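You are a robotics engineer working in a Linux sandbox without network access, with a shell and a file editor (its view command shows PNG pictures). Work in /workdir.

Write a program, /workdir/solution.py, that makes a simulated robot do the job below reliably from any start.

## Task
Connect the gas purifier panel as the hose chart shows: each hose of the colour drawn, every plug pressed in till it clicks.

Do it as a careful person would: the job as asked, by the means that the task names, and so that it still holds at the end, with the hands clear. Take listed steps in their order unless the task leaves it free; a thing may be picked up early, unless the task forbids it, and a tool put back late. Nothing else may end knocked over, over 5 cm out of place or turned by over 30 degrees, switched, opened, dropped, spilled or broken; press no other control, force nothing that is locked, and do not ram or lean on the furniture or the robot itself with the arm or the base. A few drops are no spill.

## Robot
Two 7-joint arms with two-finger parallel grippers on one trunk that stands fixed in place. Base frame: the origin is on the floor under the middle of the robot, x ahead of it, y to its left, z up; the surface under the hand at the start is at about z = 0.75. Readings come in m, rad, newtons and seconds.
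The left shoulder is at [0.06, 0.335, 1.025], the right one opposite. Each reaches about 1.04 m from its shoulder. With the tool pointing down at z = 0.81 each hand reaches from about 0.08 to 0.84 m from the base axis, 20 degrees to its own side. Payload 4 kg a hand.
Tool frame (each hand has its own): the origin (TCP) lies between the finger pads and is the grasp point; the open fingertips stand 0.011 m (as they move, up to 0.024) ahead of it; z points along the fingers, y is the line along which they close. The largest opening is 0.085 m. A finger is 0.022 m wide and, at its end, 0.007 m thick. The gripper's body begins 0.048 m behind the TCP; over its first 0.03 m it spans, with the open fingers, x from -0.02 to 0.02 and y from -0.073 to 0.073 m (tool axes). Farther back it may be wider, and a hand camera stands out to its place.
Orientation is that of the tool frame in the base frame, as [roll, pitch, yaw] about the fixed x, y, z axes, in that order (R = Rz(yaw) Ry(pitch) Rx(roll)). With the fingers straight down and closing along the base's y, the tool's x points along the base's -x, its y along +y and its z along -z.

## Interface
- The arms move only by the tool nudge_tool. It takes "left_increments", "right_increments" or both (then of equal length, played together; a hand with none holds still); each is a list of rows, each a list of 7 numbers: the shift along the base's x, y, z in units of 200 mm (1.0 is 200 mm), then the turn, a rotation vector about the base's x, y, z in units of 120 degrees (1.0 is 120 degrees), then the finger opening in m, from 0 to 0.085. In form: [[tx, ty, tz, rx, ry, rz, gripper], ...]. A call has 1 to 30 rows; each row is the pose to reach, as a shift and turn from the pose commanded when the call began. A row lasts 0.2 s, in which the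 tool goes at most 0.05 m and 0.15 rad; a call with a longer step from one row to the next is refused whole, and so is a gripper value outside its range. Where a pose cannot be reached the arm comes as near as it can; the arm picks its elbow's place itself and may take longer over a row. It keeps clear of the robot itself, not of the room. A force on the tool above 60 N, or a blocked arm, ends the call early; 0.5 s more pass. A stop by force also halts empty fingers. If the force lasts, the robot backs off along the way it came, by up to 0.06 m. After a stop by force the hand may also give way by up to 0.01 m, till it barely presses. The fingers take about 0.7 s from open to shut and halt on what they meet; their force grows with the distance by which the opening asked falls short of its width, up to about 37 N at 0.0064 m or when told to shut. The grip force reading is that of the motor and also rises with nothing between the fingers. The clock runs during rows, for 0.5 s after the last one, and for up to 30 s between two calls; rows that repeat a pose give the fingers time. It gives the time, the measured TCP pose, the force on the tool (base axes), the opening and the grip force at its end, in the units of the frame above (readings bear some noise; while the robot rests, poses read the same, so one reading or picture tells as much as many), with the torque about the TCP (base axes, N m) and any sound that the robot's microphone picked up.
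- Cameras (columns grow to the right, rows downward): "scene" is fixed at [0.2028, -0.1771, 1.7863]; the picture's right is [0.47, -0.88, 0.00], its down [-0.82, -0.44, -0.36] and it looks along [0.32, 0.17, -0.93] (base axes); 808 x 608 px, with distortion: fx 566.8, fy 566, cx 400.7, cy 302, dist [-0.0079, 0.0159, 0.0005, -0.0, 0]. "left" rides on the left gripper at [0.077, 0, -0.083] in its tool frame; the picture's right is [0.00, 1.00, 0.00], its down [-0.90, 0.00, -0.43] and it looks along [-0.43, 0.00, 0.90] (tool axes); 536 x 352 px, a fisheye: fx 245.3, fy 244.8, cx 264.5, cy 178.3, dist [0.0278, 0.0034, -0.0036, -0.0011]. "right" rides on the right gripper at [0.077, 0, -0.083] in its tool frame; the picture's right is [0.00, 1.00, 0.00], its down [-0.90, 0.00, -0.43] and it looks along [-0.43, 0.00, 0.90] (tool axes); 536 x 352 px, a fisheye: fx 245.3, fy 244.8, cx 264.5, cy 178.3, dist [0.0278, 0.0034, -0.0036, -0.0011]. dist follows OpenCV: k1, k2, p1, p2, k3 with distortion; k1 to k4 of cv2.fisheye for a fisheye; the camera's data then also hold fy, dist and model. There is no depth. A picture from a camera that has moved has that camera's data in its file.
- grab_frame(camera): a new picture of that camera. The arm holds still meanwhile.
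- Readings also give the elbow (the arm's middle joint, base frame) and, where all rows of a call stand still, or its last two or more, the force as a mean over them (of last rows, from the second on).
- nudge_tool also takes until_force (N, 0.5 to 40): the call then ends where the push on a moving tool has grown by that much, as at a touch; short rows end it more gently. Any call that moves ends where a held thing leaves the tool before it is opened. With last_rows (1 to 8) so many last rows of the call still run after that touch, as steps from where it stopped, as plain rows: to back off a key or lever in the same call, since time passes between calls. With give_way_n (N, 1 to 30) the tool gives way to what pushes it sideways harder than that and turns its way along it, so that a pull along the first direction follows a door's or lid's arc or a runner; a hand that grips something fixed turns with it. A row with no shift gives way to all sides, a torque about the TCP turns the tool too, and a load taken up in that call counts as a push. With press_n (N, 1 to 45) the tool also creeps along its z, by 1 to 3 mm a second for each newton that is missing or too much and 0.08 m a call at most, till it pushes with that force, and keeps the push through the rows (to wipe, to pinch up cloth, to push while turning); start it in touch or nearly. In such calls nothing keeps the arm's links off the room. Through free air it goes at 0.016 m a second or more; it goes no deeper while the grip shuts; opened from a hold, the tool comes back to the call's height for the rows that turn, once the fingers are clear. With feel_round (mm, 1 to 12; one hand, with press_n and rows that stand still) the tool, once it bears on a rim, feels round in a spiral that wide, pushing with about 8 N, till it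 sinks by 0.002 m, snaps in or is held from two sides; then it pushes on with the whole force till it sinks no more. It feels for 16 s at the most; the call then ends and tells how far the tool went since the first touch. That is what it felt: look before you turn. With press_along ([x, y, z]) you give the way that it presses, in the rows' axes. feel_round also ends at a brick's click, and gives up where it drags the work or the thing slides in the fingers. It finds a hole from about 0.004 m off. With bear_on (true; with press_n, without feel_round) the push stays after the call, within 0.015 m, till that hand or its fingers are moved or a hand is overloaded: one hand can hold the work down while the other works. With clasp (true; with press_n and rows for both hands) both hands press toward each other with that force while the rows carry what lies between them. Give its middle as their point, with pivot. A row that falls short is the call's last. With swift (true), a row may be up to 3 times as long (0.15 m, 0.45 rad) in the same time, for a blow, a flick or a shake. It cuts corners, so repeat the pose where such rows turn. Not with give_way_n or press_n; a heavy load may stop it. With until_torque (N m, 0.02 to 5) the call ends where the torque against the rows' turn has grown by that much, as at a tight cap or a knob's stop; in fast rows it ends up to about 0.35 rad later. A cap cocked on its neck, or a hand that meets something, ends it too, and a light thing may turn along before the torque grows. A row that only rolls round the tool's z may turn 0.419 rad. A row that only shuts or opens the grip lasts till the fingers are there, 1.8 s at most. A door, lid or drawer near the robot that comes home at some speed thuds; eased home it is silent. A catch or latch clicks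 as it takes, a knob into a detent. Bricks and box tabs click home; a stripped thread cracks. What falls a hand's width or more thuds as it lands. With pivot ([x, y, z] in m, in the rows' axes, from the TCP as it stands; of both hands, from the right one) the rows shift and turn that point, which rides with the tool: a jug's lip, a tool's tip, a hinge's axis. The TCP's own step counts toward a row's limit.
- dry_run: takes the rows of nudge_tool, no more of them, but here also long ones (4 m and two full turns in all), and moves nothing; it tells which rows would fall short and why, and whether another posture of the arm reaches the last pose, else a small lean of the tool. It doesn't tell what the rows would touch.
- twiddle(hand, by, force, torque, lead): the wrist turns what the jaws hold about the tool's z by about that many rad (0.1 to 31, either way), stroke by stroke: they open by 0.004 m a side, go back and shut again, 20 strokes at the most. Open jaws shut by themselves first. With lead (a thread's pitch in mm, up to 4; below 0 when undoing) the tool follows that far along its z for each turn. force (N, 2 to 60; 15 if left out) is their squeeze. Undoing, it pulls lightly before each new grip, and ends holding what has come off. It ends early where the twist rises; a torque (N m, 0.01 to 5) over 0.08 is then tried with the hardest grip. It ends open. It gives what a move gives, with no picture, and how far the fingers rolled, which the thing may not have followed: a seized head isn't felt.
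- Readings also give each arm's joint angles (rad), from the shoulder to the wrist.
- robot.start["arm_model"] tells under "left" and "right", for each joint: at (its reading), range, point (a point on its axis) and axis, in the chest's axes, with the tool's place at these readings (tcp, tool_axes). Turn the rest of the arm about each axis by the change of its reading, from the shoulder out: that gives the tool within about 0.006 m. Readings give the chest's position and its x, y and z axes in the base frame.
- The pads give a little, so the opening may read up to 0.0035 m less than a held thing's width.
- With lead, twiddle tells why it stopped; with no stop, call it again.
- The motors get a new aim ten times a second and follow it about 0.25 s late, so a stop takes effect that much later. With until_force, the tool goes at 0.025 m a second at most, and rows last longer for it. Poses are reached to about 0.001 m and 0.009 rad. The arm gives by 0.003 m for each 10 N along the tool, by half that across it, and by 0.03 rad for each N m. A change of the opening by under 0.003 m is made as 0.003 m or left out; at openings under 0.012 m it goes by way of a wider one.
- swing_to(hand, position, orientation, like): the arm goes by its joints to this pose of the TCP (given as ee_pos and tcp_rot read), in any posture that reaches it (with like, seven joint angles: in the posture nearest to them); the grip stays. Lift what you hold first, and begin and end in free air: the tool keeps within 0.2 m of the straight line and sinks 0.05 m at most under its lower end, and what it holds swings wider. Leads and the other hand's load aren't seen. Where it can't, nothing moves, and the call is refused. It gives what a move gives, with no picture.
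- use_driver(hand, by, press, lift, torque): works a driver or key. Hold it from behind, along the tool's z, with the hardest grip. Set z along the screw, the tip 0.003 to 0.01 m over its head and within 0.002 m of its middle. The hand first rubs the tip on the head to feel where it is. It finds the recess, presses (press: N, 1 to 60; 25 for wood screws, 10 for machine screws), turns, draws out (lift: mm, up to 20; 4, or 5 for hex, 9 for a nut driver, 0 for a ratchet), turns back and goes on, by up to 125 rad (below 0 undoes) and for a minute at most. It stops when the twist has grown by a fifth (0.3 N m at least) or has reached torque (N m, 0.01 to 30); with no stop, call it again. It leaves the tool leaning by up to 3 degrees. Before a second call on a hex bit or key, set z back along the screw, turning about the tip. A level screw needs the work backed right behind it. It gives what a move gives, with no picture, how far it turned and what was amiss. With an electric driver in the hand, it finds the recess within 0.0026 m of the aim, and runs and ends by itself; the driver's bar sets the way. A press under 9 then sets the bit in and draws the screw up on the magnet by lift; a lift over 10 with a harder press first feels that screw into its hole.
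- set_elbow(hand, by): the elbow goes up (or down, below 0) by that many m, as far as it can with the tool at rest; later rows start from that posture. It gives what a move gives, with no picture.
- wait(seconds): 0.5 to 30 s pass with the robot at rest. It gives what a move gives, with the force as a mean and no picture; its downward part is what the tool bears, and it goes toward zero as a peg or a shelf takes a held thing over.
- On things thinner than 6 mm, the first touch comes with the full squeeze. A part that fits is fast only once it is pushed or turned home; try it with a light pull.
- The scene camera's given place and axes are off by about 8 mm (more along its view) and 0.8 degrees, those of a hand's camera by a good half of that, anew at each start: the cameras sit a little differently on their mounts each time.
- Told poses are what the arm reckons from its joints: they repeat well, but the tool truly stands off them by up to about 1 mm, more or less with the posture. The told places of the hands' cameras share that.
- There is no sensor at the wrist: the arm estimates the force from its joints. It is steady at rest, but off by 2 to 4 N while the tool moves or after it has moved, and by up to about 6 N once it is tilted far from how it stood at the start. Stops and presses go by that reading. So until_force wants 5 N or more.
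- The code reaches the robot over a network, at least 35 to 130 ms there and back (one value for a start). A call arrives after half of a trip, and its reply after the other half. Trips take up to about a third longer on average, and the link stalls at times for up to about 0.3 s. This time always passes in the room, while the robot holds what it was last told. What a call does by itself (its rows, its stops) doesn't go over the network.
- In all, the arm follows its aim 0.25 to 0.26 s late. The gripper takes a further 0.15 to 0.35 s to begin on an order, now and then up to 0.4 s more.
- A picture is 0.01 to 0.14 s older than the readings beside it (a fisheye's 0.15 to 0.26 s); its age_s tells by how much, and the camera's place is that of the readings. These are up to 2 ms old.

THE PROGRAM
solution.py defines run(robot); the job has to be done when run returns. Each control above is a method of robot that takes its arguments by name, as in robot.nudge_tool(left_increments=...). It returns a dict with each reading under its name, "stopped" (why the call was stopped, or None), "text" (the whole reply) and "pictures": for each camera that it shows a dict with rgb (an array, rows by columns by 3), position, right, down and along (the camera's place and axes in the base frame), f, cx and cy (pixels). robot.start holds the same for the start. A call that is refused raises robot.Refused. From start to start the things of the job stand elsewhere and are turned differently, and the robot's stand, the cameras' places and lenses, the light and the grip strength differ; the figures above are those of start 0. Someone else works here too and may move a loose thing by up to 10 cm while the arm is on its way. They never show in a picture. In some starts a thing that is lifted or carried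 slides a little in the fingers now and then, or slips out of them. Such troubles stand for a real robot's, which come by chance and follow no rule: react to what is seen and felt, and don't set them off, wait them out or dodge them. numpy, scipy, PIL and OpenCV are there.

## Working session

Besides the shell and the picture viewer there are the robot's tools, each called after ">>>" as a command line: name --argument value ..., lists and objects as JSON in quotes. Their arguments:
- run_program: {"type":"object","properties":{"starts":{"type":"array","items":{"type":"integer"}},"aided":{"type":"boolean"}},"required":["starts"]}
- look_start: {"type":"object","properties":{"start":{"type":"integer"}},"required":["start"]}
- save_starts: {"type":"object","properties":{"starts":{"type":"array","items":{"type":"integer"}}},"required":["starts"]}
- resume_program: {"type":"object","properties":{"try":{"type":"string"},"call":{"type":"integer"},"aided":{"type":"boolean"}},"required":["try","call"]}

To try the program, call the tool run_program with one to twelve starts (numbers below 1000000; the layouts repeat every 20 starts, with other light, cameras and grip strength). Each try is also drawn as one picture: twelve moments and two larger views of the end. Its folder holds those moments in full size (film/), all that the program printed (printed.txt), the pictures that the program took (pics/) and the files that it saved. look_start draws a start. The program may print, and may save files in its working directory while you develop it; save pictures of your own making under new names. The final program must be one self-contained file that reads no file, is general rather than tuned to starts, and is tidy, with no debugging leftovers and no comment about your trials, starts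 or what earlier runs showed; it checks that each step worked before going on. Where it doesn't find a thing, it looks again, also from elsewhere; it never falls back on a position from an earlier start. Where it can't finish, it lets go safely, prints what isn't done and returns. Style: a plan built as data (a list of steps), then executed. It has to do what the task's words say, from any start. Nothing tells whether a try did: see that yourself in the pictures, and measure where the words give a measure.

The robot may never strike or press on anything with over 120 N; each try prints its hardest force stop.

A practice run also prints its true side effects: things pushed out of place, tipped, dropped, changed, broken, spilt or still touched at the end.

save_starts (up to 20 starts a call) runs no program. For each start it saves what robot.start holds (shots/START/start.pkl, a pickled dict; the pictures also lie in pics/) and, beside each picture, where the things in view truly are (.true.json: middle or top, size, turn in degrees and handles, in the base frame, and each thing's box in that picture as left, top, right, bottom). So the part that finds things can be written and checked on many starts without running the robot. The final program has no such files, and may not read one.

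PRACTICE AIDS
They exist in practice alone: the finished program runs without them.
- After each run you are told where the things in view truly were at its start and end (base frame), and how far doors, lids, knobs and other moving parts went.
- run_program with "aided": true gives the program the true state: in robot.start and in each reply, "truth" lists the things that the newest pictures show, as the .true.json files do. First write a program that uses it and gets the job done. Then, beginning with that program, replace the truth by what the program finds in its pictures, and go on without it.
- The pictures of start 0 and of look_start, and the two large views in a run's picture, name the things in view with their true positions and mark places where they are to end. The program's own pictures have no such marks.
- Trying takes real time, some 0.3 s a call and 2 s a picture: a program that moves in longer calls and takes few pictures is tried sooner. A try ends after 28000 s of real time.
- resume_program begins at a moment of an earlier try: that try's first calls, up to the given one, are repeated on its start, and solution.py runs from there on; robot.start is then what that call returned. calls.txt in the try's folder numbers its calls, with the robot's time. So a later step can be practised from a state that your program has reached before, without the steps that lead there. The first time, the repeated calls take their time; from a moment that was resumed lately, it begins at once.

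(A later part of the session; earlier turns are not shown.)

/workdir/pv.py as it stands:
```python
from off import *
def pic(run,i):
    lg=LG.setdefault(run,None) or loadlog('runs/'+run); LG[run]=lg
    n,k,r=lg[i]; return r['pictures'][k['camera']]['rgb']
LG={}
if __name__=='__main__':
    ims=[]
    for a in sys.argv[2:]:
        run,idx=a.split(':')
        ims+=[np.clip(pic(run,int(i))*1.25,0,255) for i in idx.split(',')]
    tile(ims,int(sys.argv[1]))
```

View /workdir/v/m.png

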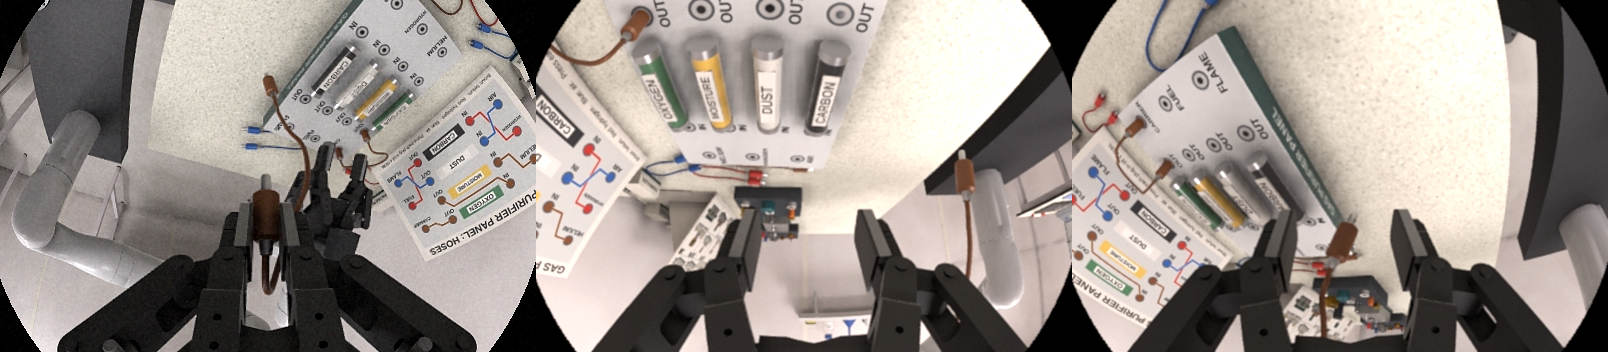

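```bash
cd /workdir && grep -n -B3 -m2 'would meet' runs/022_start6/trace.txt | cut -c1-420; echo; grep -n -A26 'step 11' runs/022_start0/trace.txt | cut -c1-270; echo;  grep -n -A8 'step 13' runs/022_start0/trace.txt | cut -c1-370
```

```text
1009-      [731 nudge_tool t=1369.0 real=1722(+1.6) r:[0.499, -0.15, 0.99] w=0.0503 F=[3.8, -0.6, -1.6]  ]
1010-      [732 grab_frame t= real=1723(+0.8) right ]
1011-  ## hanging [0.371, -0.013, 0.9] tilt 42.7 [1.0, 1.0]  
1012:      [733 nudge_tool t=1371.8 real=1726(+2.5) r:[0.35, -0.094, 0.998] w=0.0503 F=[1.0, -1.6, 0.4] ['right hand out of reach, approached as far as the arm can: row 9 (row 9: the arm would meet the other arm; short by 0.013 m and 0.07 rad)'] ]
1013:      [734 nudge_tool t=1372.7 real=1727(+1.1) r:[0.35, -0.094, 0.998] w=0.0503 F=[0.6, -2.2, 0.4] ['right hand out of reach, approached as far as the arm can: row 1 (row 1: the arm would meet the other arm; short by 0.013 m and 0.07 rad)'] ]

685:==== step 11 connect ['brown', 'OXYGEN IN', 'MOISTURE OUT']
686:== checkpoint 482 step 11 {'left': None, 'right': None} 10 [[-0.2, 0.9, -1.4, 1.3, -2.2, -1.6, -1.0], [-0.1, 1.0, -1.4, 1.2, -2.2, -1.6, -1.0]]
687-      [483 nudge_tool t=838.3 real=1147(+1.2) l:[0.45, 0.251, 0.99] w=0.0851 F=[1.2, 1.7, 0.9] r:[0.45, -0.189, 0.99] w=0.0851 F=[1.5, 0.0, 0.6]  ]
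688-      [484 grab_frame t= real=1148(+0.7) left ]
689-      [485 grab_frame t= real=1149(+0.6) right ]
690-      [486 nudge_tool t=840.5 real=1150(+1.1) l:[0.68, 0.27, 0.98] w=0.0851 F=[-0.1, 1.0, 1.8] r:[0.68, -0.21, 0.98] w=0.0851 F=[0.6, 1.6, 0.9]  ]
691-      [487 grab_frame t= real=1151(+0.7) left ]
692-      [488 grab_frame t= real=1151(+0.6) right ]
693-      [489 nudge_tool t=845.5 real=1155(+2.7) l:[0.44, 0.251, 1.019] w=0.0506 F=[1.3, 0.2, 0.7] r:[0.354, 0.014, 0.865] w=0.0506 F=[1.0, -0.1, 0.7]  ]
694-      [490 grab_frame t= real=1156(+0.7) right ]
695-  ## lying [0.353, 0.014, 0.757] tilt 90.0 [1.0]  ERR [5.4, -0.5, -0.6] ang 6.4 truetilt 85
696-      [491 nudge_tool t=847.0 real=1157(+0.8) r:[0.354, 0.014, 0.811] w=0.0304 F=[0.6, 0.6, 0.7]  ]
697-      [492 nudge_tool t=849.1 real=1158(+1.1) r:[0.353, 0.013, 0.775] w=0.0304 F=[0.3, 1.2, 0.8]  ]
698-      [493 nudge_tool t=850.3 real=1159(+1.0) r:[0.353, 0.013, 0.775] w=0.0144 F=[0.1, 1.3, 0.7]  ]
699-      [494 nudge_tool t=854.0 real=1165(+5.6) r:[0.433, 0.014, 1.145] w=0.0144 F=[0.4, 1.0, 0.2]  ]
700:== checkpoint 494 step 11 {'left': None, 'right': 'askew'} 10 [[-1.0, 0.8, -1.9, 2.0, -2.2, -1.3, -0.7], [-0.1, 0.8, -1.8, 1.4, -2.1, -1.5, -0.6]]
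701-      [495 nudge_tool t=857.0 real=1169(+4.1) l:[0.532, 0.049, 0.95] w=0.0506 F=[0.2, 1.7, -0.4] r:[0.377, -0.054, 1.146] w=0.0144 F=[2.9, 1.6, 2.1]  ]
702-      [496 wait t=863.0 real=1174(+5.3)  ]
703-      [497 grab_frame t= real=1175(+0.8) right ]
704-      [498 grab_frame t= real=1175(+0.7) left ]
705-      [499 nudge_tool t=864.8 real=1177(+1.5) l:[0.532, 0.155, 0.991] w=0.0506 F=[-0.5, 0.9, 1.5]  ]
706-      [500 grab_frame t= real=1178(+1.3) left ]
707-  ## hanging [0.38, -0.002, 0.916] tilt 84.4 [0.76, 0.48]  ERR [-10.5, -20.4, -6.8] ang 45.5 truetilt 48
708-      [501 nudge_tool t=867.7 real=1182(+3.7) l:[0.411, 0.113, 0.937] w=0.0506 F=[2.1, 1.2, -0.9] ['left hand out of reach, approached as far as the arm can: row 8 (row 8: joint 4 at its end (1 is at the shoulder); short by 0.006 m and 0.035 rad)'] ]
709-      [502 nudge_tool t=868.5 real=1183(+0.9) l:[0.411, 0.113, 0.938] w=0.0506 F=[2.4, 0.6, -0.9] ['left hand out of reach, approached as far as the arm can: row 1 (row 1: joint 4 at its end (1 is at the shoulder); short by 0.019 m and 0.122 rad)'] ]
710-  !! OXYGEN IN to MOISTURE OUT: a hand did not get to its place (out of reach)
711-      [503 nudge_tool t=869.4 real=1184(+1.0) l:[0.412, 0.131, 0.959] w=0.0506 F=[0.7, -0.9, -1.2]  ]
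712:== checkpoint 503 step 11 {'left': None, 'right': 'askew'} 10 [[-0.5, 0.6, -1.6, 2.5, -1.3, -0.9, -0.9], [-0.4, 0.9, -2.2, 1.7, -2.2, -1.5, -0.5]]
713-      [504 nudge_tool t=872.3 real=1187(+3.1) l:[0.532, 0.05, 0.95] w=0.0506 F=[-1.2, 2.0, -2.0] r:[0.377, -0.055, 1.145] w=0.0144 F=[2.2, 0.8, 0.1]  ]
714-      [505 wait t=878.4 real=1192(+4.4)  ]
715-      [506 grab_frame t= real=1192(+0.8) right ]
716-      [507 grab_frame t= real=1193(+0.8) left ]
717-      [508 nudge_tool t=880.2 real=1196(+2.4) l:[0.532, 0.155, 0.99] w=0.0506 F=[-0.5, -0.1, -0.3]  ]
718-      [509 grab_frame t= real=1197(+0.8) left ]
719-      [510 nudge_tool t=881.6 real=1199(+2.3) l:[0.532, 0.05, 0.949] w=0.0506 F=[-0.7, 2.7, -0.6] r:[0.377, -0.055, 1.165] w=0.0144 F=[0.9, 1.6, 1.1]  ]
720-      [511 wait t=887.6 real=1204(+5.1)  ]
721-      [512 grab_frame t= real=1205(+0.8) right ]
722-      [513 grab_frame t= real=1206(+0.8) left ]
723-      [514 nudge_tool t=889.4 real=1208(+2.1) l:[0.532, 0.155, 0.99] w=0.0506 F=[0.4, 0.5, -1.0]  ]
724-      [515 grab_frame t= real=1209(+0.8) left ]
725-      [516 nudge_tool t=890.8 real=1211(+2.2) l:[0.533, 0.05, 0.95] w=0.0506 F=[0.9, 2.4, 1.4] r:[0.377, -0.055, 1.185] w=0.0144 F=[2.7, 0.4, -1.7]  ]
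726-      [517 wait t=896.9 real=1217(+5.3)  ]
727-      [518 grab_frame t= real=1217(+0.7) right ]
728-      [519 grab_frame t= real=1218(+0.7) left ]
729-      [520 nudge_tool t=898.7 real=1220(+1.9) l:[0.532, 0.155, 0.989] w=0.0506 F=[1.0, 0.8, 0.1]  ]
730-      [521 grab_frame t= real=1221(+0.8) left ]
731-      [522 nudge_tool t=900.1 real=1223(+1.7) l:[0.532, 0.05, 0.95] w=0.0506 F=[0.2, 0.8, 1.2] r:[0.39, -0.052, 1.123] w=0.0144 F=[0.9, 0.7, -0.5]  ]
732-      [523 nudge_tool t=900.8 real=1224(+1.2) r:[0.402, -0.054, 1.123] w=0.0144 F=[2.6, 1.3, 0.4]  ]
733-      [524 nudge_tool t=913.8 real=1243(+19.4) r:[0.402, -0.055, 0.81] w=0.0144 F=[0.6, 1.7, 0.7]  ]
734-      [525 nudge_tool t=915.2 real=1245(+1.8) r:[0.402, -0.055, 0.811] w=0.0499 F=[1.5, 0.5, 0.7]  ]
735-      [526 nudge_tool t=917.1 real=1246(+1.0) r:[0.394, -0.072, 0.96] w=0.0499 F=[2.0, 1.1, 0.4]  ]
736-  !! OXYGEN IN to MOISTURE OUT: no brown plug is to be seen hanging
737:== checkpoint 526 step 11 {'left': None, 'right': None} 10 [[-0.5, 1.3, -1.7, 1.6, -2.2, -1.1, 0.5], [-0.4, 1.1, -1.9, 2.1, -1.9, -1.2, -0.6]]
738-      [527 nudge_tool t=920.6 real=1248(+2.1) l:[0.451, 0.251, 0.99] w=0.0851 F=[0.8, -0.8, 2.1] r:[0.45, -0.189, 0.99] w=0.0851 F=[0.8, 0.4, 0.7]  ]
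739-      [528 grab_frame t= real=1249(+0.7) left ]
740-      [529 grab_frame t= real=1250(+0.6) right ]
741-      [530 nudge_tool t=922.9 real=1251(+1.2) l:[0.68, 0.27, 0.98] w=0.0851 F=[0.1, 1.7, 0.7] r:[0.679, -0.21, 0.98] w=0.0851 F=[0.6, 2.2, 1.0]  ]
742-      [531 grab_frame t= real=1252(+0.8) left ]
743-      [532 grab_frame t= real=1252(+0.7) right ]
744-      [533 nudge_tool t=927.7 real=1256(+2.7) l:[0.44, 0.25, 1.02] w=0.0506 F=[2.9, 1.3, 0.7] r:[0.41, 0.01, 0.866] w=0.0499 F=[0.7, 1.1, 1.2]  ]
745-      [534 grab_frame t= real=1257(+0.8) right ]
746-  ## lying [0.409, 0.011, 0.757] tilt 90.0 [0.95]  ERR [-0.1, -0.2, -0.6] ang 11.2 truetilt 88
747-      [535 nudge_tool t=929.3 real=1258(+1.1) r:[0.409, 0.01, 0.81] w=0.0301 F=[0.8, -0.2, 0.7]  ]
748-      [536 nudge_tool t=931.4 real=1261(+2.3) r:[0.411, 0.012, 0.787] w=0.0301 F=[0.2, -0.1, 1.5] ["stopped in row 7 (right hand): the force on the tool changed by as much as was asked; the commanded pose now lies on the row's line, as far along as the tool got"] ]
749-  !! OXYGEN IN to MOISTURE OUT: something is in the way of the fingers at the brown plug
750-      [537 nudge_tool t=933.5 real=1262(+1.6) r:[0.401, 0.03, 0.96] w=0.0301 F=[0.7, -0.1, 1.8]  ]
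751:== checkpoint 537 step 11 {'left': None, 'right': None} 10 [[-1.1, 0.6, -1.8, 2.0, -2.4, -1.1, -0.5], [0.3, 0.7, -1.0, 1.4, -2.6, -1.3, -2.4]]
752-      [538 nudge_tool t=937.6 real=1264(+2.1) l:[0.413, 0.025, 0.865] w=0.0506 F=[0.9, 1.9, 0.3] r:[0.44, -0.19, 1.02] w=0.0499 F=[0.4, -0.2, 0.6]  ]
753-      [539 grab_frame t= real=1265(+0.8) left ]
754-  ## lying [0.408, 0.011, 0.757] tilt 90.0 [1.0]  ERR [-1.1, 0.4, -0.6] ang 9.3 truetilt 88
755-      [540 nudge_tool t=941.8 real=1267(+2.1) l:[0.408, 0.011, 0.81] w=0.0304 F=[1.3, 1.5, 0.3]  ]
756-      [541 nudge_tool t=943.9 real=1269(+2.0) l:[0.409, 0.011, 0.788] w=0.0304 F=[-0.5, 0.5, 1.3] ["stopped in row 8 (left hand): the force on the tool changed by as much as was asked; the commanded pose now lies on the row's line, as far along as the tool got"] ]
757-  !! OXYGEN IN to MOISTURE OUT: something is in the way of the fingers at the brown plug
758-      [542 nudge_tool t=945.8 real=1271(+1.9) l:[0.4, 0.029, 0.96] w=0.0304 F=[1.1, 0.0, 0.8]  ]
759:== checkpoint 542 step 11 {'left': None, 'right': None} 10 [[0.0, 0.8, -1.4, 1.6, -2.3, -1.4, -0.3], [-0.8, 0.7, -1.8, 1.9, -2.2, -1.2, -0.7]]
760-      [543 nudge_tool t=948.6 real=1273(+1.3) l:[0.45, 0.251, 0.99] w=0.0851 F=[1.1, -0.2, 1.1] r:[0.45, -0.189, 0.99] w=0.0851 F=[-0.1, 0.8, 1.3]  ]
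761-      [544 grab_frame t= real=1273(+0.8) left ]
762-      [545 grab_frame t= real=1274(+0.7) right ]
763-      [546 nudge_tool t=950.8 real=1275(+1.2) l:[0.68, 0.27, 0.98] w=0.0851 F=[0.9, 1.6, 1.1] r:[0.68, -0.21, 0.979] w=0.0851 F=[-0.7, 1.8, -0.5]  ]
764-      [547 grab_frame t= real=1276(+0.8) left ]
765-      [548 grab_frame t= real=1277(+0.7) right ]
766-      [549 nudge_tool t=955.7 real=1281(+2.5) l:[0.441, 0.25, 1.02] w=0.0506 F=[2.3, -0.1, -1.2] r:[0.41, 0.011, 0.866] w=0.0499 F=[0.2, 0.2, -0.1]  ]
767-      [550 grab_frame t= real=1281(+0.8) right ]
768-  ## lying [0.409, 0.011, 0.757] tilt 90.0 [0.93]  ERR [-0.1, 0.3, -0.6] ang 6.9 truetilt 88
769-      [551 nudge_tool t=957.2 real=1282(+0.9) r:[0.409, 0.011, 0.81] w=0.0301 F=[1.3, 0.9, 2.5]  ]
770-      [552 nudge_tool t=959.4 real=1284(+1.9) r:[0.412, 0.014, 0.787] w=0.0301 F=[-0.6, 0.4, 3.5] ["stopped in row 7 (right hand): the force on the tool changed by as much as was asked; the commanded pose now lies on the row's line, as far along as the tool got"] ]
771-  !! OXYGEN IN to MOISTURE OUT: something is in the way of the fingers at the brown plug
772-      [553 nudge_tool t=961.5 real=1286(+1.6) r:[0.403, 0.031, 0.96] w=0.0301 F=[0.1, 0.2, 1.2]  ]
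773:== checkpoint 553 step 11 {'left': None, 'right': None} 10 [[-1.1, 0.6, -1.8, 2.0, -2.4, -1.0, -0.4], [0.3, 0.7, -0.9, 1.4, -2.6, -1.3, -2.4]]
774-      [554 nudge_tool t=965.7 real=1288(+2.0) l:[0.414, 0.035, 0.866] w=0.0506 F=[1.0, -0.3, -0.5] r:[0.441, -0.19, 1.02] w=0.0499 F=[1.5, 1.8, 0.3]  ]
775-      [555 grab_frame t= real=1289(+1.1) left ]
776-  ## lying [0.41, 0.012, 0.757] tilt 90.0 [0.9]  ERR [1.2, -0.7, -0.6] ang 14.1 truetilt 87
777-      [556 nudge_tool t=967.6 real=1290(+1.0) l:[0.411, 0.012, 0.81] w=0.0304 F=[-0.1, 1.1, -0.3]  ]
778-      [557 nudge_tool t=969.6 real=1292(+1.6) l:[0.411, 0.012, 0.788] w=0.0304 F=[0.3, 0.9, 1.4] ["stopped in row 7 (left hand): the force on the tool changed by as much as was asked; the commanded pose now lies on the row's line, as far along as the tool got"] ]
779-  !! OXYGEN IN to MOISTURE OUT: something is in the way of the fingers at the brown plug
780-      [558 nudge_tool t=971.7 real=1293(+1.4) l:[0.402, 0.03, 0.96] w=0.0304 F=[0.6, 1.9, 0.4]  ]
781:== checkpoint 558 step 11 {'left': None, 'right': None} 10 [[0.0, 0.8, -1.3, 1.6, -2.4, -1.4, -0.2], [-0.9, 0.6, -1.7, 1.9, -2.3, -1.1, -0.6]]
782-      [559 nudge_tool t=974.5 real=1295(+1.6) l:[0.45, 0.251, 0.99] w=0.0851 F=[1.6, -1.5, 0.9] r:[0.449, -0.189, 0.99] w=0.0851 F=[1.0, 1.5, 1.3]  ]
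783-      [560 grab_frame t= real=1296(+0.9) left ]
784-      [561 grab_frame t= real=1296(+0.7) right ]
785-      [562 nudge_tool t=976.7 real=1298(+1.5) l:[0.68, 0.27, 0.979] w=0.0851 F=[0.3, 1.0, 2.0] r:[0.681, -0.21, 0.98] w=0.0851 F=[0.9, 1.4, 0.6]  ]
786-      [563 grab_frame t= real=1299(+0.8) left ]
787-      [564 grab_frame t= real=1299(+0.7) right ]
788-      [565 nudge_tool t=981.6 real=1304(+2.8) l:[0.44, 0.25, 1.02] w=0.0506 F=[1.2, -0.1, -0.4] r:[0.409, 0.013, 0.866] w=0.0499 F=[0.8, 1.5, 1.6]  ]
789-      [566 grab_frame t= real=1304(+0.7) right ]
790-  ## lying [0.409, 0.013, 0.757] tilt 90.0 [0.9]  ERR [-0.3, 0.5, -0.6] ang 14.4 truetilt 87
791-      [567 nudge_tool t=983.6 real=1306(+1.2) r:[0.409, 0.013, 0.81] w=0.0301 F=[0.8, 1.7, 0.5]  ]
792-      [568 nudge_tool t=985.9 real=1308(+1.9) r:[0.41, 0.014, 0.788] w=0.0301 F=[1.4, 0.6, 0.0] ["stopped in row 8 (right hand): the force on the tool changed by as much as was asked; the commanded pose now lies on the row's line, as far along as the tool got"] ]
793-  !! OXYGEN IN to MOISTURE OUT: something is in the way of the fingers at the brown plug
794-      [569 nudge_tool t=987.8 real=1309(+1.4) r:[0.4, 0.032, 0.96] w=0.0301 F=[0.5, 1.4, 0.8]  ]
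795:== checkpoint 569 step 11 {'left': None, 'right': None} 10 [[-1.1, 0.5, -1.7, 2.0, -2.5, -1.0, -0.3], [0.3, 0.7, -0.8, 1.4, -2.6, -1.3, -2.4]]
796-      [570 nudge_tool t=990.6 real=1310(+1.5) l:[0.45, 0.25, 0.99] w=0.0851 F=[1.4, 0.3, 0.7] r:[0.451, -0.19, 0.989] w=0.0851 F=[0.4, 0.1, 1.4]  ]
797-      [571 grab_frame t= real=1311(+0.8) left ]
798-      [572 grab_frame t= real=1312(+0.7) right ]
799-      [573 nudge_tool t=992.8 real=1313(+1.3) l:[0.68, 0.27, 0.98] w=0.0851 F=[0.6, 1.0, -1.2] r:[0.68, -0.21, 0.98] w=0.0851 F=[0.3, 0.6, 1.1]  ]
800-      [574 grab_frame t= real=1314(+0.8) left ]
801-      [575 grab_frame t= real=1315(+0.6) right ]
802-      [576 nudge_tool t=997.7 real=1318(+2.3) l:[0.44, 0.251, 1.02] w=0.0506 F=[2.1, 0.7, -0.5] r:[0.41, 0.012, 0.866] w=0.0506 F=[0.7, 0.5, 1.8]  ]
803-      [577 grab_frame t= real=1319(+0.7) right ]
804-  ## lying [0.408, 0.013, 0.757] tilt 90.0 [0.86]  ERR [-0.8, 0.1, -0.6] ang 14.4 truetilt 87
805-      [578 nudge_tool t=999.2 real=1320(+0.8) r:[0.408, 0.014, 0.81] w=0.0304 F=[0.8, -0.4, 1.3]  ]
806-      [579 nudge_tool t=1001.5 real=1322(+2.0) r:[0.41, 0.014, 0.788] w=0.0304 F=[-0.2, 0.7, 2.0] ["stopped in row 8 (right hand): the force on the tool changed by as much as was asked; the commanded pose now lies on the row's line, as far along as the tool got"] ]
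807-  !! OXYGEN IN to MOISTURE OUT: something is in the way of the fingers at the brown plug
808-      [580 nudge_tool t=1003.5 real=1323(+1.4) r:[0.401, 0.031, 0.959] w=0.0304 F=[0.9, 1.1, 1.3]  ]
809-==== step 12 connect ['brown', 'HELIUM', 'MOISTURE IN']
810-==== step 13 connect ['blue', 'AIR', 'DUST IN']
811-== checkpoint 580 step 13 {'left': None, 'right': None} 10 [[-1.1, 0.5, -1.7, 2.0, -2.5, -0.9, -0.3], [0.3, 0.7, -0.9, 1.4, -2.6, -1.3, -2.4]]
812-      [581 nudge_tool t=1006.2 real=1325(+1.6) l:[0.449, 0.25, 0.99] w=0.0851 F=[0.4, -0.3, 1.2] r:[0.45, -0.189, 0.99] w=0.0848 F=[0.5, 0.4, -0.4]  ]
813-      [582 grab_frame t= real=1326(+0.7) left ]
814-      [583 grab_frame t= real=1326(+0.6) right ]
815-      [584 nudge_tool t=1008.5 real=1327(+1.3) l:[0.68, 0.27, 0.98] w=0.0851 F=[0.6, 1.4, 1.4] r:[0.68, -0.21, 0.98] w=0.0848 F=[-0.5, 1.2, 0.9]  ]
816-      [585 grab_frame t= real=1328(+0.8) left ]
817-      [586 grab_frame t= real=1329(+0.7) right ]
818-      [587 nudge_tool t=1013.1 real=1333(+2.8) l:[0.455, 0.041, 0.866] w=0.0506 F=[1.0, 0.5, 0.8] r:[0.44, -0.189, 1.02] w=0.0499 F=[2.2, 0.4, 1.4]  ]
819-      [588 grab_frame t= real=1334(+0.7) left ]
820-  ## lying [0.453, 0.043, 0.757] tilt 90.0 [1.0]  
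821-      [589 nudge_tool t=1014.7 real=1335(+1.0) l:[0.453, 0.043, 0.81] w=0.0304 F=[2.8, 1.7, 0.6]  ]

810:==== step 13 connect ['blue', 'AIR', 'DUST IN']
811:== checkpoint 580 step 13 {'left': None, 'right': None} 10 [[-1.1, 0.5, -1.7, 2.0, -2.5, -0.9, -0.3], [0.3, 0.7, -0.9, 1.4, -2.6, -1.3, -2.4]]
812-      [581 nudge_tool t=1006.2 real=1325(+1.6) l:[0.449, 0.25, 0.99] w=0.0851 F=[0.4, -0.3, 1.2] r:[0.45, -0.189, 0.99] w=0.0848 F=[0.5, 0.4, -0.4]  ]
813-      [582 grab_frame t= real=1326(+0.7) left ]
814-      [583 grab_frame t= real=1326(+0.6) right ]
815-      [584 nudge_tool t=1008.5 real=1327(+1.3) l:[0.68, 0.27, 0.98] w=0.0851 F=[0.6, 1.4, 1.4] r:[0.68, -0.21, 0.98] w=0.0848 F=[-0.5, 1.2, 0.9]  ]
816-      [585 grab_frame t= real=1328(+0.8) left ]
817-      [586 grab_frame t= real=1329(+0.7) right ]
818-      [587 nudge_tool t=1013.1 real=1333(+2.8) l:[0.455, 0.041, 0.866] w=0.0506 F=[1.0, 0.5, 0.8] r:[0.44, -0.189, 1.02] w=0.0499 F=[2.2, 0.4, 1.4]  ]
819-      [588 grab_frame t= real=1334(+0.7) left ]
--
825:== checkpoint 592 step 13 {'left': 'askew', 'right': None} 10 [[-0.5, 0.4, -1.5, 1.5, -2.7, -1.1, -0.1], [-0.9, 0.6, -1.7, 1.9, -2.3, -1.1, -0.6]]
826-      [593 nudge_tool t=1025.6 real=1354(+4.6) l:[0.378, 0.085, 1.146] w=0.0147 F=[1.1, -0.4, -1.3] r:[0.533, -0.02, 0.95] w=0.0499 F=[2.6, -0.2, -0.6]  ]
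827-      [594 wait t=1031.6 real=1361(+7.7)  ]
828-      [595 grab_frame t= real=1362(+0.8) left ]
829-      [596 grab_frame t= real=1363(+0.8) right ]
830-  ## hanging [0.423, 0.026, 0.929] tilt 25.9 [1.0, 0.98]  
831-      [597 nudge_tool t=1035.4 real=1368(+4.8) r:[0.406, -0.099, 0.918] w=0.0499 F=[2.4, 1.0, 0.2] ['right hand out of reach, approached as far as the arm can: row 8 (row 8: joint 4 at its end (1 is at the shoulder); short by 0.033 m and 0.122 rad)'] ]
832-      [598 nudge_tool t=1036.4 real=1369(+1.2) r:[0.406, -0.098, 0.919] w=0.0499 F=[3.3, 1.3, 0.1] ['right hand out of reach, approached as far as the arm can: row 1 (row 1: joint 4 at its end (1 is at the shoulder); short by 0.033 m and 0.122 rad)'] ]
833-  !! AIR to DUST IN: a hand did not get to its place (out of reach)
--
835:== checkpoint 599 step 13 {'left': 'askew', 'right': None} 10 [[-0.9, 0.5, -2.0, 1.7, -2.7, -1.2, 0.0], [-0.9, 0.7, -1.5, 2.5, -0.9, -0.3, -1.1]]
836-      [600 nudge_tool t=1039.8 real=1373(+2.9) l:[0.377, 0.085, 1.144] w=0.0147 F=[0.9, -0.5, 2.3] r:[0.532, -0.019, 0.95] w=0.0499 F=[1.3, 0.2, -0.1]  ]
837-      [601 wait t=1045.8 real=1377(+4.2)  ]
838-      [602 grab_frame t= real=1378(+0.8) left ]
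839-      [603 grab_frame t= real=1379(+0.8) right ]
840-  ## hanging [0.423, 0.026, 0.929] tilt 24.8 [1.0, 0.94]  
841-      [604 nudge_tool t=1049.1 real=1384(+4.6) r:[0.404, -0.099, 0.919] w=0.0499 F=[3.2, 1.5, -0.4] ['right hand out of reach, approached as far as the arm can: row 8 (row 8: joint 4 at its end (1 is at the shoulder); short by 0.032 m and 0.105 rad)'] ]
842-      [605 set_elbow t=1050.5 real=1385(+1.8) r:[0.404, -0.098, 0.918] w=0.0499 F=[1.7, 1.2, 0.6]  ]
843-      [606 nudge_tool t=1051.7 real=1387(+1.6) r:[0.404, -0.098, 0.919] w=0.0499 F=[2.5, 1.5, 1.2] ['right hand out of reach, approached as far as the arm can: row 1 (row 1: joint 4 at its end (1 is at the shoulder); short by 0.032 m and 0.105 rad)'] ]
--
846:== checkpoint 607 step 13 {'left': 'askew', 'right': None} 10 [[-0.9, 0.5, -2.0, 1.7, -2.7, -1.2, 0.0], [-0.9, 0.7, -1.6, 2.5, -0.9, -0.3, -1.1]]
847-      [608 nudge_tool t=1055.2 real=1392(+3.6) l:[0.377, 0.086, 1.146] w=0.0147 F=[-0.3, -0.4, -0.1] r:[0.532, -0.019, 0.95] w=0.0499 F=[1.6, 1.1, -0.3]  ]
848-      [609 wait t=1061.2 real=1397(+4.6)  ]
849-      [610 grab_frame t= real=1397(+0.8) left ]
850-      [611 grab_frame t= real=1398(+0.8) right ]
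851-  ## hanging [0.423, 0.025, 0.929] tilt 26.0 [1.0, 1.0]  
852-      [612 nudge_tool t=1064.6 real=1403(+4.7) r:[0.406, -0.098, 0.917] w=0.0499 F=[2.7, 1.7, -0.7] ['right hand out of reach, approached as far as the arm can: row 8 (row 8: joint 4 at its end (1 is at the shoulder); short by 0.033 m and 0.122 rad)'] ]
853-      [613 set_elbow t=1066.5 real=1405(+1.8) r:[0.406, -0.098, 0.917] w=0.0499 F=[2.7, 1.5, -1.2]  ]
854-      [614 nudge_tool t=1067.4 real=1406(+1.0) r:[0.406, -0.098, 0.917] w=0.0499 F=[2.2, 0.9, -1.1] ['right hand out of reach, approached as far as the arm can: row 1 (row 1: joint 4 at its end (1 is at the shoulder); short by 0.033 m and 0.122 rad)'] ]
--
857:== checkpoint 615 step 13 {'left': 'askew', 'right': None} 10 [[-0.9, 0.5, -2.0, 1.7, -2.7, -1.2, 0.0], [-0.9, 0.8, -1.5, 2.5, -0.9, -0.3, -1.1]]
858-      [616 nudge_tool t=1070.8 real=1410(+2.9) l:[0.377, 0.085, 1.145] w=0.0147 F=[1.2, 0.5, -2.2] r:[0.533, -0.019, 0.949] w=0.0499 F=[2.4, 0.4, -0.1]  ]
859-      [617 wait t=1076.8 real=1415(+5.2)  ]
860-      [618 grab_frame t= real=1416(+0.8) left ]
861-      [619 grab_frame t= real=1416(+0.8) right ]
862-  ## hanging [0.423, 0.025, 0.929] tilt 25.8 [1.0, 0.92]  
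863-      [620 nudge_tool t=1080.1 real=1421(+4.6) r:[0.405, -0.098, 0.919] w=0.0499 F=[1.9, 1.6, 0.8] ['right hand out of reach, approached as far as the arm can: row 8 (row 8: joint 4 at its end (1 is at the shoulder); short by 0.032 m and 0.122 rad)'] ]
864-      [621 set_elbow t=1081.5 real=1423(+1.4) r:[0.405, -0.098, 0.919] w=0.0499 F=[1.9, 2.2, -0.3]  ]
865-      [622 nudge_tool t=1082.7 real=1424(+1.3) r:[0.405, -0.099, 0.919] w=0.0499 F=[2.5, -0.5, -0.2] ['right hand out of reach, approached as far as the arm can: row 1 (row 1: joint 4 at its end (1 is at the shoulder); short by 0.032 m and 0.122 rad)'] ]
--
868:== checkpoint 623 step 13 {'left': 'askew', 'right': None} 10 [[-0.9, 0.5, -2.0, 1.7, -2.7, -1.2, 0.0], [-0.9, 0.7, -1.5, 2.5, -0.9, -0.3, -1.1]]
869-      [624 nudge_tool t=1086.2 real=1428(+3.1) l:[0.378, 0.085, 1.145] w=0.0147 F=[0.3, 0.5, -1.4] r:[0.534, -0.02, 0.95] w=0.0499 F=[1.8, 1.5, -0.3]  ]
870-      [625 wait t=1092.2 real=1435(+6.8)  ]
871-      [626 grab_frame t= real=1436(+0.8) left ]
872-      [627 grab_frame t= real=1436(+0.8) right ]
873-  ## hanging [0.423, 0.026, 0.929] tilt 25.3 [1.0, 0.96]  
874-      [628 nudge_tool t=1095.6 real=1441(+4.7) r:[0.405, -0.098, 0.917] w=0.0499 F=[2.7, -1.2, -0.2] ['right hand out of reach, approached as far as the arm can: row 8 (row 8: joint 4 at its end (1 is at the shoulder); short by 0.032 m and 0.122 rad)'] ]
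875-      [629 set_elbow t=1097.0 real=1443(+1.3) r:[0.406, -0.099, 0.917] w=0.0499 F=[1.9, 0.8, -0.2]  ]
876-      [630 nudge_tool t=1098.2 real=1444(+1.4) r:[0.406, -0.098, 0.918] w=0.0499 F=[2.1, 1.6, 0.3] ['right hand out of reach, approached as far as the arm can: row 1 (row 1: joint 4 at its end (1 is at the shoulder); short by 0.033 m and 0.122 rad)'] ]
--
879:== checkpoint 631 step 13 {'left': 'askew', 'right': None} 10 [[-0.9, 0.5, -2.0, 1.7, -2.7, -1.2, 0.0], [-0.9, 0.8, -1.5, 2.5, -0.9, -0.3, -1.1]]
880-      [632 nudge_tool t=1101.7 real=1449(+3.7) l:[0.377, 0.085, 1.144] w=0.0147 F=[3.1, 0.8, -1.6] r:[0.533, -0.02, 0.949] w=0.0499 F=[2.6, 1.8, -0.4]  ]
881-      [633 wait t=1107.8 real=1454(+5.2)  ]
882-      [634 grab_frame t= real=1455(+0.9) left ]
883-      [635 grab_frame t= real=1456(+0.8) right ]
884-  ## hanging [0.421, 0.027, 0.926] tilt 25.1 [1.0, 0.98]  
885-      [636 nudge_tool t=1111.1 real=1461(+4.6) r:[0.403, -0.097, 0.918] w=0.0499 F=[2.2, 1.8, 0.1] ['right hand out of reach, approached as far as the arm can: row 8 (row 8: joint 4 at its end (1 is at the shoulder); short by 0.033 m and 0.122 rad)'] ]
886-      [637 set_elbow t=1112.5 real=1462(+1.6) r:[0.404, -0.097, 0.918] w=0.0499 F=[2.0, 1.3, 0.8]  ]
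887-      [638 nudge_tool t=1113.8 real=1464(+1.6) r:[0.403, -0.097, 0.918] w=0.0499 F=[1.7, 1.5, -0.6] ['right hand out of reach, approached as far as the arm can: row 1 (row 1: joint 4 at its end (1 is at the shoulder); short by 0.033 m and 0.122 rad)'] ]
--
890:== checkpoint 639 step 13 {'left': 'askew', 'right': None} 10 [[-0.9, 0.5, -2.0, 1.7, -2.7, -1.2, 0.0], [-0.9, 0.7, -1.6, 2.5, -1.0, -0.3, -1.0]]
891-      [640 nudge_tool t=1117.2 real=1468(+2.9) l:[0.378, 0.086, 1.145] w=0.0147 F=[1.1, 0.3, -0.3] r:[0.532, -0.02, 0.95] w=0.0499 F=[2.7, 1.5, 1.3]  ]
892-      [641 wait t=1123.3 real=1473(+4.4)  ]
893-      [642 grab_frame t= real=1473(+0.8) left ]
894-      [643 grab_frame t= real=1474(+0.7) right ]
895-  ## hanging [0.421, 0.027, 0.926] tilt 25.2 [1.0, 0.96]  
896-      [644 nudge_tool t=1126.5 real=1478(+3.8) r:[0.404, -0.097, 0.915] w=0.0499 F=[2.4, 0.8, -0.2] ['right hand out of reach, approached as far as the arm can: row 8 (row 8: joint 4 at its end (1 is at the shoulder); short by 0.033 m and 0.122 rad)'] ]
897-      [645 set_elbow t=1128.2 real=1480(+1.8) r:[0.404, -0.096, 0.915] w=0.0499 F=[1.8, 0.4, 0.2]  ]
898-      [646 nudge_tool t=1129.3 real=1481(+1.8) r:[0.404, -0.096, 0.915] w=0.0499 F=[2.1, 1.7, -1.1] ['right hand out of reach, approached as far as the arm can: row 1 (row 1: joint 4 at its end (1 is at the shoulder); short by 0.033 m and 0.122 rad)'] ]
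--
901:== checkpoint 647 step 13 {'left': 'askew', 'right': None} 10 [[-0.9, 0.5, -2.0, 1.7, -2.7, -1.2, 0.0], [-0.9, 0.8, -1.6, 2.5, -0.9, -0.3, -1.0]]
902-      [648 nudge_tool t=1132.8 real=1486(+3.8) l:[0.378, 0.085, 1.145] w=0.0147 F=[0.9, 0.7, -2.3] r:[0.533, -0.02, 0.949] w=0.0499 F=[2.1, 2.4, 0.2]  ]
903-      [649 wait t=1138.8 real=1491(+4.4)  ]
904-      [650 grab_frame t= real=1492(+0.8) left ]
905-      [651 grab_frame t= real=1492(+0.8) right ]
906-  ## hanging [0.421, 0.027, 0.926] tilt 25.2 [1.0, 0.98]  
907-      [652 nudge_tool t=1142.4 real=1497(+4.2) r:[0.404, -0.097, 0.916] w=0.0499 F=[0.7, 0.2, 0.4] ['right hand out of reach, approached as far as the arm can: row 8 (row 8: joint 4 at its end (1 is at the shoulder); short by 0.034 m and 0.122 rad)'] ]
908-      [653 set_elbow t=1143.6 real=1498(+1.1) r:[0.405, -0.097, 0.916] w=0.0499 F=[1.7, 2.0, 0.5]  ]
909-      [654 nudge_tool t=1144.8 real=1499(+1.2) r:[0.404, -0.097, 0.916] w=0.0499 F=[1.3, 1.2, 0.6] ['right hand out of reach, approached as far as the arm can: row 1 (row 1: joint 4 at its end (1 is at the shoulder); short by 0.034 m and 0.122 rad)'] ]
```

```bash
cd /workdir && python3 pv.py 3 022_start0:490,497,498,588,595,596 022_start6:728,729,732 2>&1 | tail -1; grep -n -E '^ +\[(72[3-9]|730)' runs/022_start6/trace.txt | cut -c1-100
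```

```text
KeyError: 'camera'
1001:      [723 nudge_tool t=1352.4 real=1707(+3.5) l:[0.345, 0.06, 1.145] w=0.015 F=[-1.8, -3.6, -2
1002:      [724 wait t=1358.6 real=1710(+3.7)  ]
1003:      [725 grab_frame t= real=1711(+0.8) left ]
1004:      [726 grab_frame t= real=1712(+0.7) right ]
1005:      [727 nudge_tool t=1360.7 real=1714(+1.6) l:[0.412, -0.038, 1.122] w=0.015 F=[-1.9, -1.9, 
1006:      [728 wait t=1366.8 real=1719(+5.1)  ]
1007:      [729 grab_frame t= real=1720(+0.8) left ]
1008:      [730 grab_frame t= real=1720(+0.7) right ]
```

View /workdir/v/m.png

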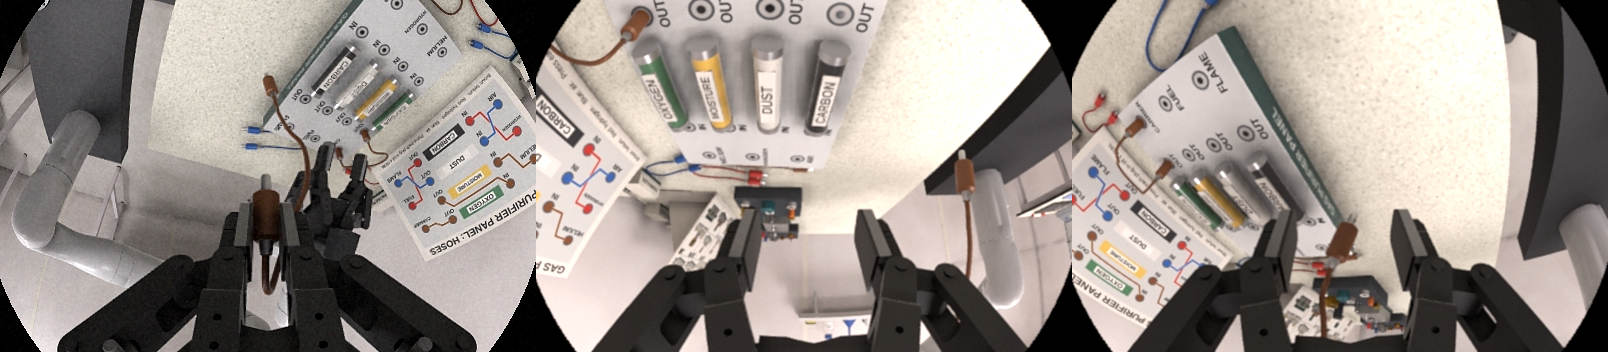

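```bash
cd /workdir && python3 pv.py 3 022_start0:490,497,498,588,595,596 022_start6:729,730,732 2>&1 | tail -1
```

```text
(no output)
```

View /workdir/v/m.png

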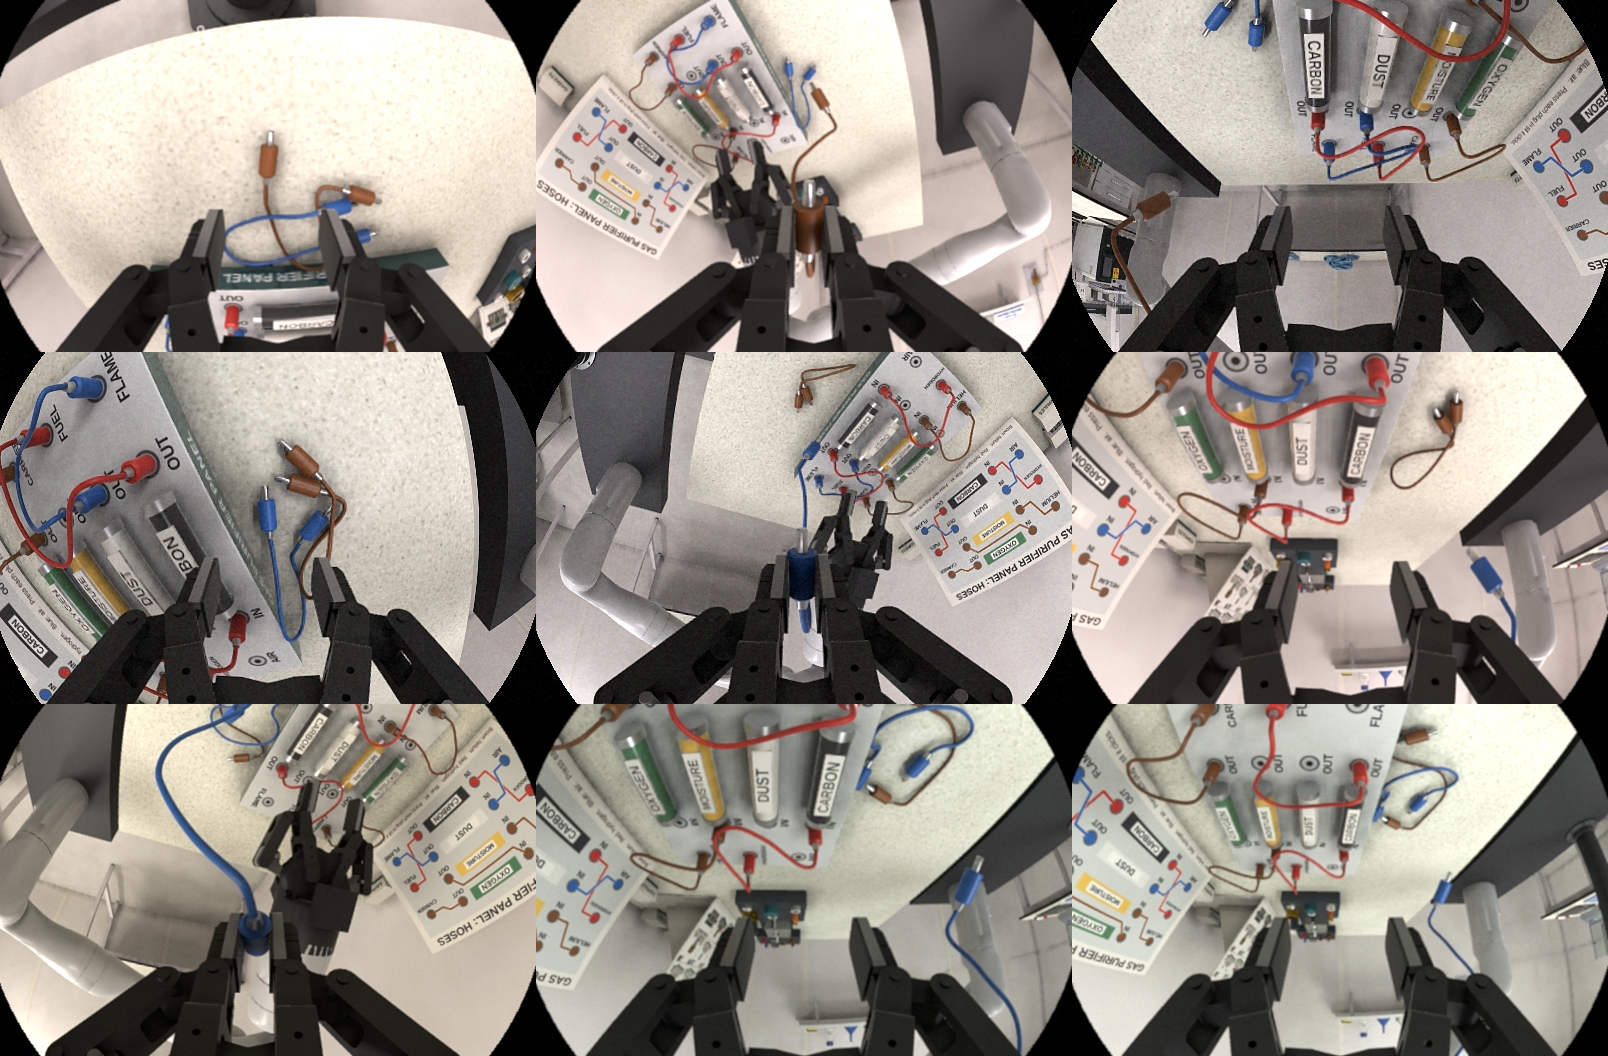

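```bash
cd /workdir && grep -E '##|!!|====' runs/022_start7/trace.txt | cut -c1-150 | awk '/step 2 /,/step 5 /' | grep -v -E 'hanging |lying|out of reach' | tail -42; grep -n -B3 -A3 -m1 'did not click into CARRIER' runs/022_start7/trace.txt | cut -c1-330
```

```text
  ## between [0.367, -0.01, 0.909] tilt 8.7 [0.95]  ERR [-1.4, -1.0, -1.4] ang 1.9 truetilt 9 [-4.9, 0.3, 3.7]
  !! OXYGEN OUT to CARRIER: the brown plug gave way to the hand
  ## hanging2 [0.364, -0.015, 0.909] tilt 7.6 [1.0, 0.98, 1.0]  ERR [-0.8, 0.0, -1.4] ang 3.3 truetilt 8
  ## between [0.366, -0.009, 0.908] tilt 8.5 [0.9]  ERR [-1.6, -1.6, -1.1] ang 1.9 truetilt 8 [-4.6, 1.4, 4.4]
  !! OXYGEN OUT to CARRIER: the brown plug gave way to the hand
  ## hanging2 [0.364, -0.014, 0.908] tilt 6.8 [1.0, 0.93, 0.98]  ERR [-0.7, 0.1, -1.9] ang 3.1 truetilt 8
  ## between [0.362, -0.01, 0.909] tilt 7.9 [0.64]  ERR [-3.3, -5.2, -1.8] ang 1.4 truetilt 8 [-2.6, 3.1, 1.0]
  ## held [0.364, -0.014, 0.908] tilt 6.8 None inhand [2.3, 0.0, 19.5] 35.0 ERR [-4.6, -9.1, -2.9] ang 2.0 truetilt 8
  ## hover [0.594, -0.105, 0.827] tilt 0.2 None inhand [1.6, -0.0, 20.0] 35.1 ERR [-3.4, -0.3, -1.1] ang 0.2 truetilt 0 slide -1.6 match 0.76
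  ## pressed 12.6 snap
  ## hover [0.583, -0.178, 0.827] tilt 0.1 None inhand [2.3, 0.0, 19.5] 35.0 ERR [-7.2, -6.7, -2.7] ang 2.0 truetilt 2 slide -5.5 match 0.40
  !! OXYGEN OUT to CARRIER: the plug did not click into CARRIER
  !! OXYGEN OUT to CARRIER: a hand did not get to its place (stopped in row 6 (left hand): the force on the tool changed by as much as was asked; the 
  !! OXYGEN OUT to CARRIER: a hand did not get to its place (stopped in row 6 (left hand): the force on the tool changed by as much as was asked; the 
==== step 3 connect ['brown', 'OXYGEN IN', 'MOISTURE OUT']
  ## hanging2 [0.373, -0.018, 0.9] tilt 6.8 [0.98, 0.95, 0.95]  ERR [-0.4, -0.2, -1.3] ang 5.8 truetilt 6
  ## between [0.373, -0.016, 0.899] tilt 6.4 [0.93]  ERR [0.3, 1.8, -2.0] ang 6.3 truetilt 6 [-1.3, 0.1, 1.9]
  ## held [0.372, -0.018, 0.9] tilt 6.6 None inhand [2.5, -0.0, 19.8] 35.3 ERR [-0.6, -0.6, -1.0] ang 6.0 truetilt 7
  ## hanging2 [0.376, -0.004, 0.899] tilt 14.5 [0.95, 0.9, 0.98]  ERR [0.0, 0.5, -0.4] ang 2.8 truetilt 15
  ## between [0.377, -0.006, 0.897] tilt 14.2 [0.98]  ERR [0.7, -1.3, -1.6] ang 2.5 truetilt 15 [-1.0, 0.2, 2.0]
  ## held [0.377, -0.004, 0.898] tilt 14.3 None inhand [2.3, -0.0, 20.3] 34.9 ERR [-0.9, 0.7, -0.5] ang 2.7 truetilt 14
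  ## hover [0.59, 0.049, 0.827] tilt 0.4 None inhand [2.3, -0.0, 20.3] 34.9 ERR [-0.4, 0.4, -1.3] ang 0.4 truetilt 0 slide -0.3 match 0.76
  ## pressed 12.3 snap
  ## hover [0.541, -0.107, 0.828] tilt 0.2 None inhand [2.5, -0.0, 19.8] 35.3 ERR [-0.8, -0.9, -1.4] ang 0.8 truetilt 1 slide -0.6 match 0.76
  ## pressed 12.3 snap
==== step 4 connect ['brown', 'HELIUM', 'MOISTURE IN']
  ## hanging2 [0.372, -0.015, 0.901] tilt 5.2 [0.98, 1.0, 1.0]  ERR [-0.3, 0.9, -1.2] ang 3.7 truetilt 5
  ## between [0.372, -0.016, 0.901] tilt 5.5 [0.95]  ERR [0.2, -0.2, -1.4] ang 4.0 truetilt 5 [-0.9, 0.0, 0.9]
  ## held [0.373, -0.014, 0.901] tilt 5.3 None inhand [1.5, -0.0, 19.3] 35.0 ERR [-0.5, 1.4, -1.2] ang 3.9 truetilt 5
  ## hanging2 [0.374, -0.026, 0.899] tilt 14.6 [1.0, 0.95, 0.86]  ERR [-0.5, -1.3, -0.3] ang 5.2 truetilt 14
  ## between [0.373, -0.023, 0.898] tilt 13.3 [0.83]  ERR [-1.3, 0.1, -0.7] ang 5.7 truetilt 15 [-1.9, 2.0, 2.2]
  ## held [0.374, -0.027, 0.898] tilt 14.8 None inhand [1.9, 0.0, 19.6] 34.9 ERR [-1.1, -2.7, -0.5] ang 5.3 truetilt 15
  ## hover [0.538, 0.048, 0.828] tilt 0.1 None inhand [1.9, 0.0, 19.6] 34.9 ERR [-2.7, -0.7, -0.3] ang 0.9 truetilt 1 slide 0.2 match 0.26
  !! HELIUM to MOISTURE IN: the plug did not click into MOISTURE IN
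  ## hanging2 [0.373, -0.017, 0.897] tilt 22.2 [0.86, 0.98, 0.9]  ERR [-0.2, 0.8, -1.5] ang 3.7 truetilt 19
  ## between [0.373, -0.014, 0.898] tilt 20.9 [0.98]  ERR [-0.1, 3.2, -1.3] ang 2.7 truetilt 19 [-1.7, 1.0, 1.5]
  ## held [0.374, -0.017, 0.897] tilt 22.4 None inhand [1.8, 0.0, 21.0] 34.9 ERR [-0.0, 0.8, -1.7] ang 1.9 truetilt 22
  ## hover [0.538, 0.048, 0.827] tilt 0.2 None inhand [1.8, 0.0, 21.0] 34.9 ERR [0.5, 0.4, -1.3] ang 1.8 truetilt 2 slide -0.5 match 0.60
  ## pressed 13.2 snap
  ## hover [0.577, 0.121, 0.827] tilt 0.2 None inhand [1.5, -0.0, 19.3] 35.0 ERR [-1.2, 0.4, -1.8] ang 0.2 truetilt 0 slide -0.9 match 0.69
  ## pressed 12.5 snap
==== step 5 connect ['blue', 'AIR', 'DUST IN']
162-      [115 nudge_tool t=206.5 real=391(+1.7) r:[0.576, -0.184, 0.845] w=0.0143 F=[0.4, 1.8, 2.7]  ]
163-      [116 grab_frame t= real=392(+0.9) right ]
164-  ## hover [0.583, -0.178, 0.827] tilt 0.1 None inhand [2.3, 0.0, 19.5] 35.0 ERR [-7.2, -6.7, -2.7] ang 2.0 truetilt 2 slide -5.5 match 0.40
165:  !! OXYGEN OUT to CARRIER: the plug did not click into CARRIER
166-      [117 nudge_tool t=207.5 real=393(+1.4) r:[0.564, -0.195, 0.891] w=0.0143 F=[0.6, -0.1, 2.5]  ]
167-== checkpoint 117 step 2 {'left': None, 'right': 'askew'} 1 [[0.3, 0.5, -0.8, 1.8, -1.9, -0.9, -1.7], [-0.8, 1.2, -1.6, 2.0, -1.6, -0.9, -0.7]]
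168-      [118 nudge_tool t=209.4 real=396(+2.9) l:[0.514, -0.101, 0.969] w=0.0325 F=[0.8, 0.1, -1.4] r:[0.594, -0.266, 0.878] w=0.0143 F=[1.1, 0.5, 2.1]  ]
```

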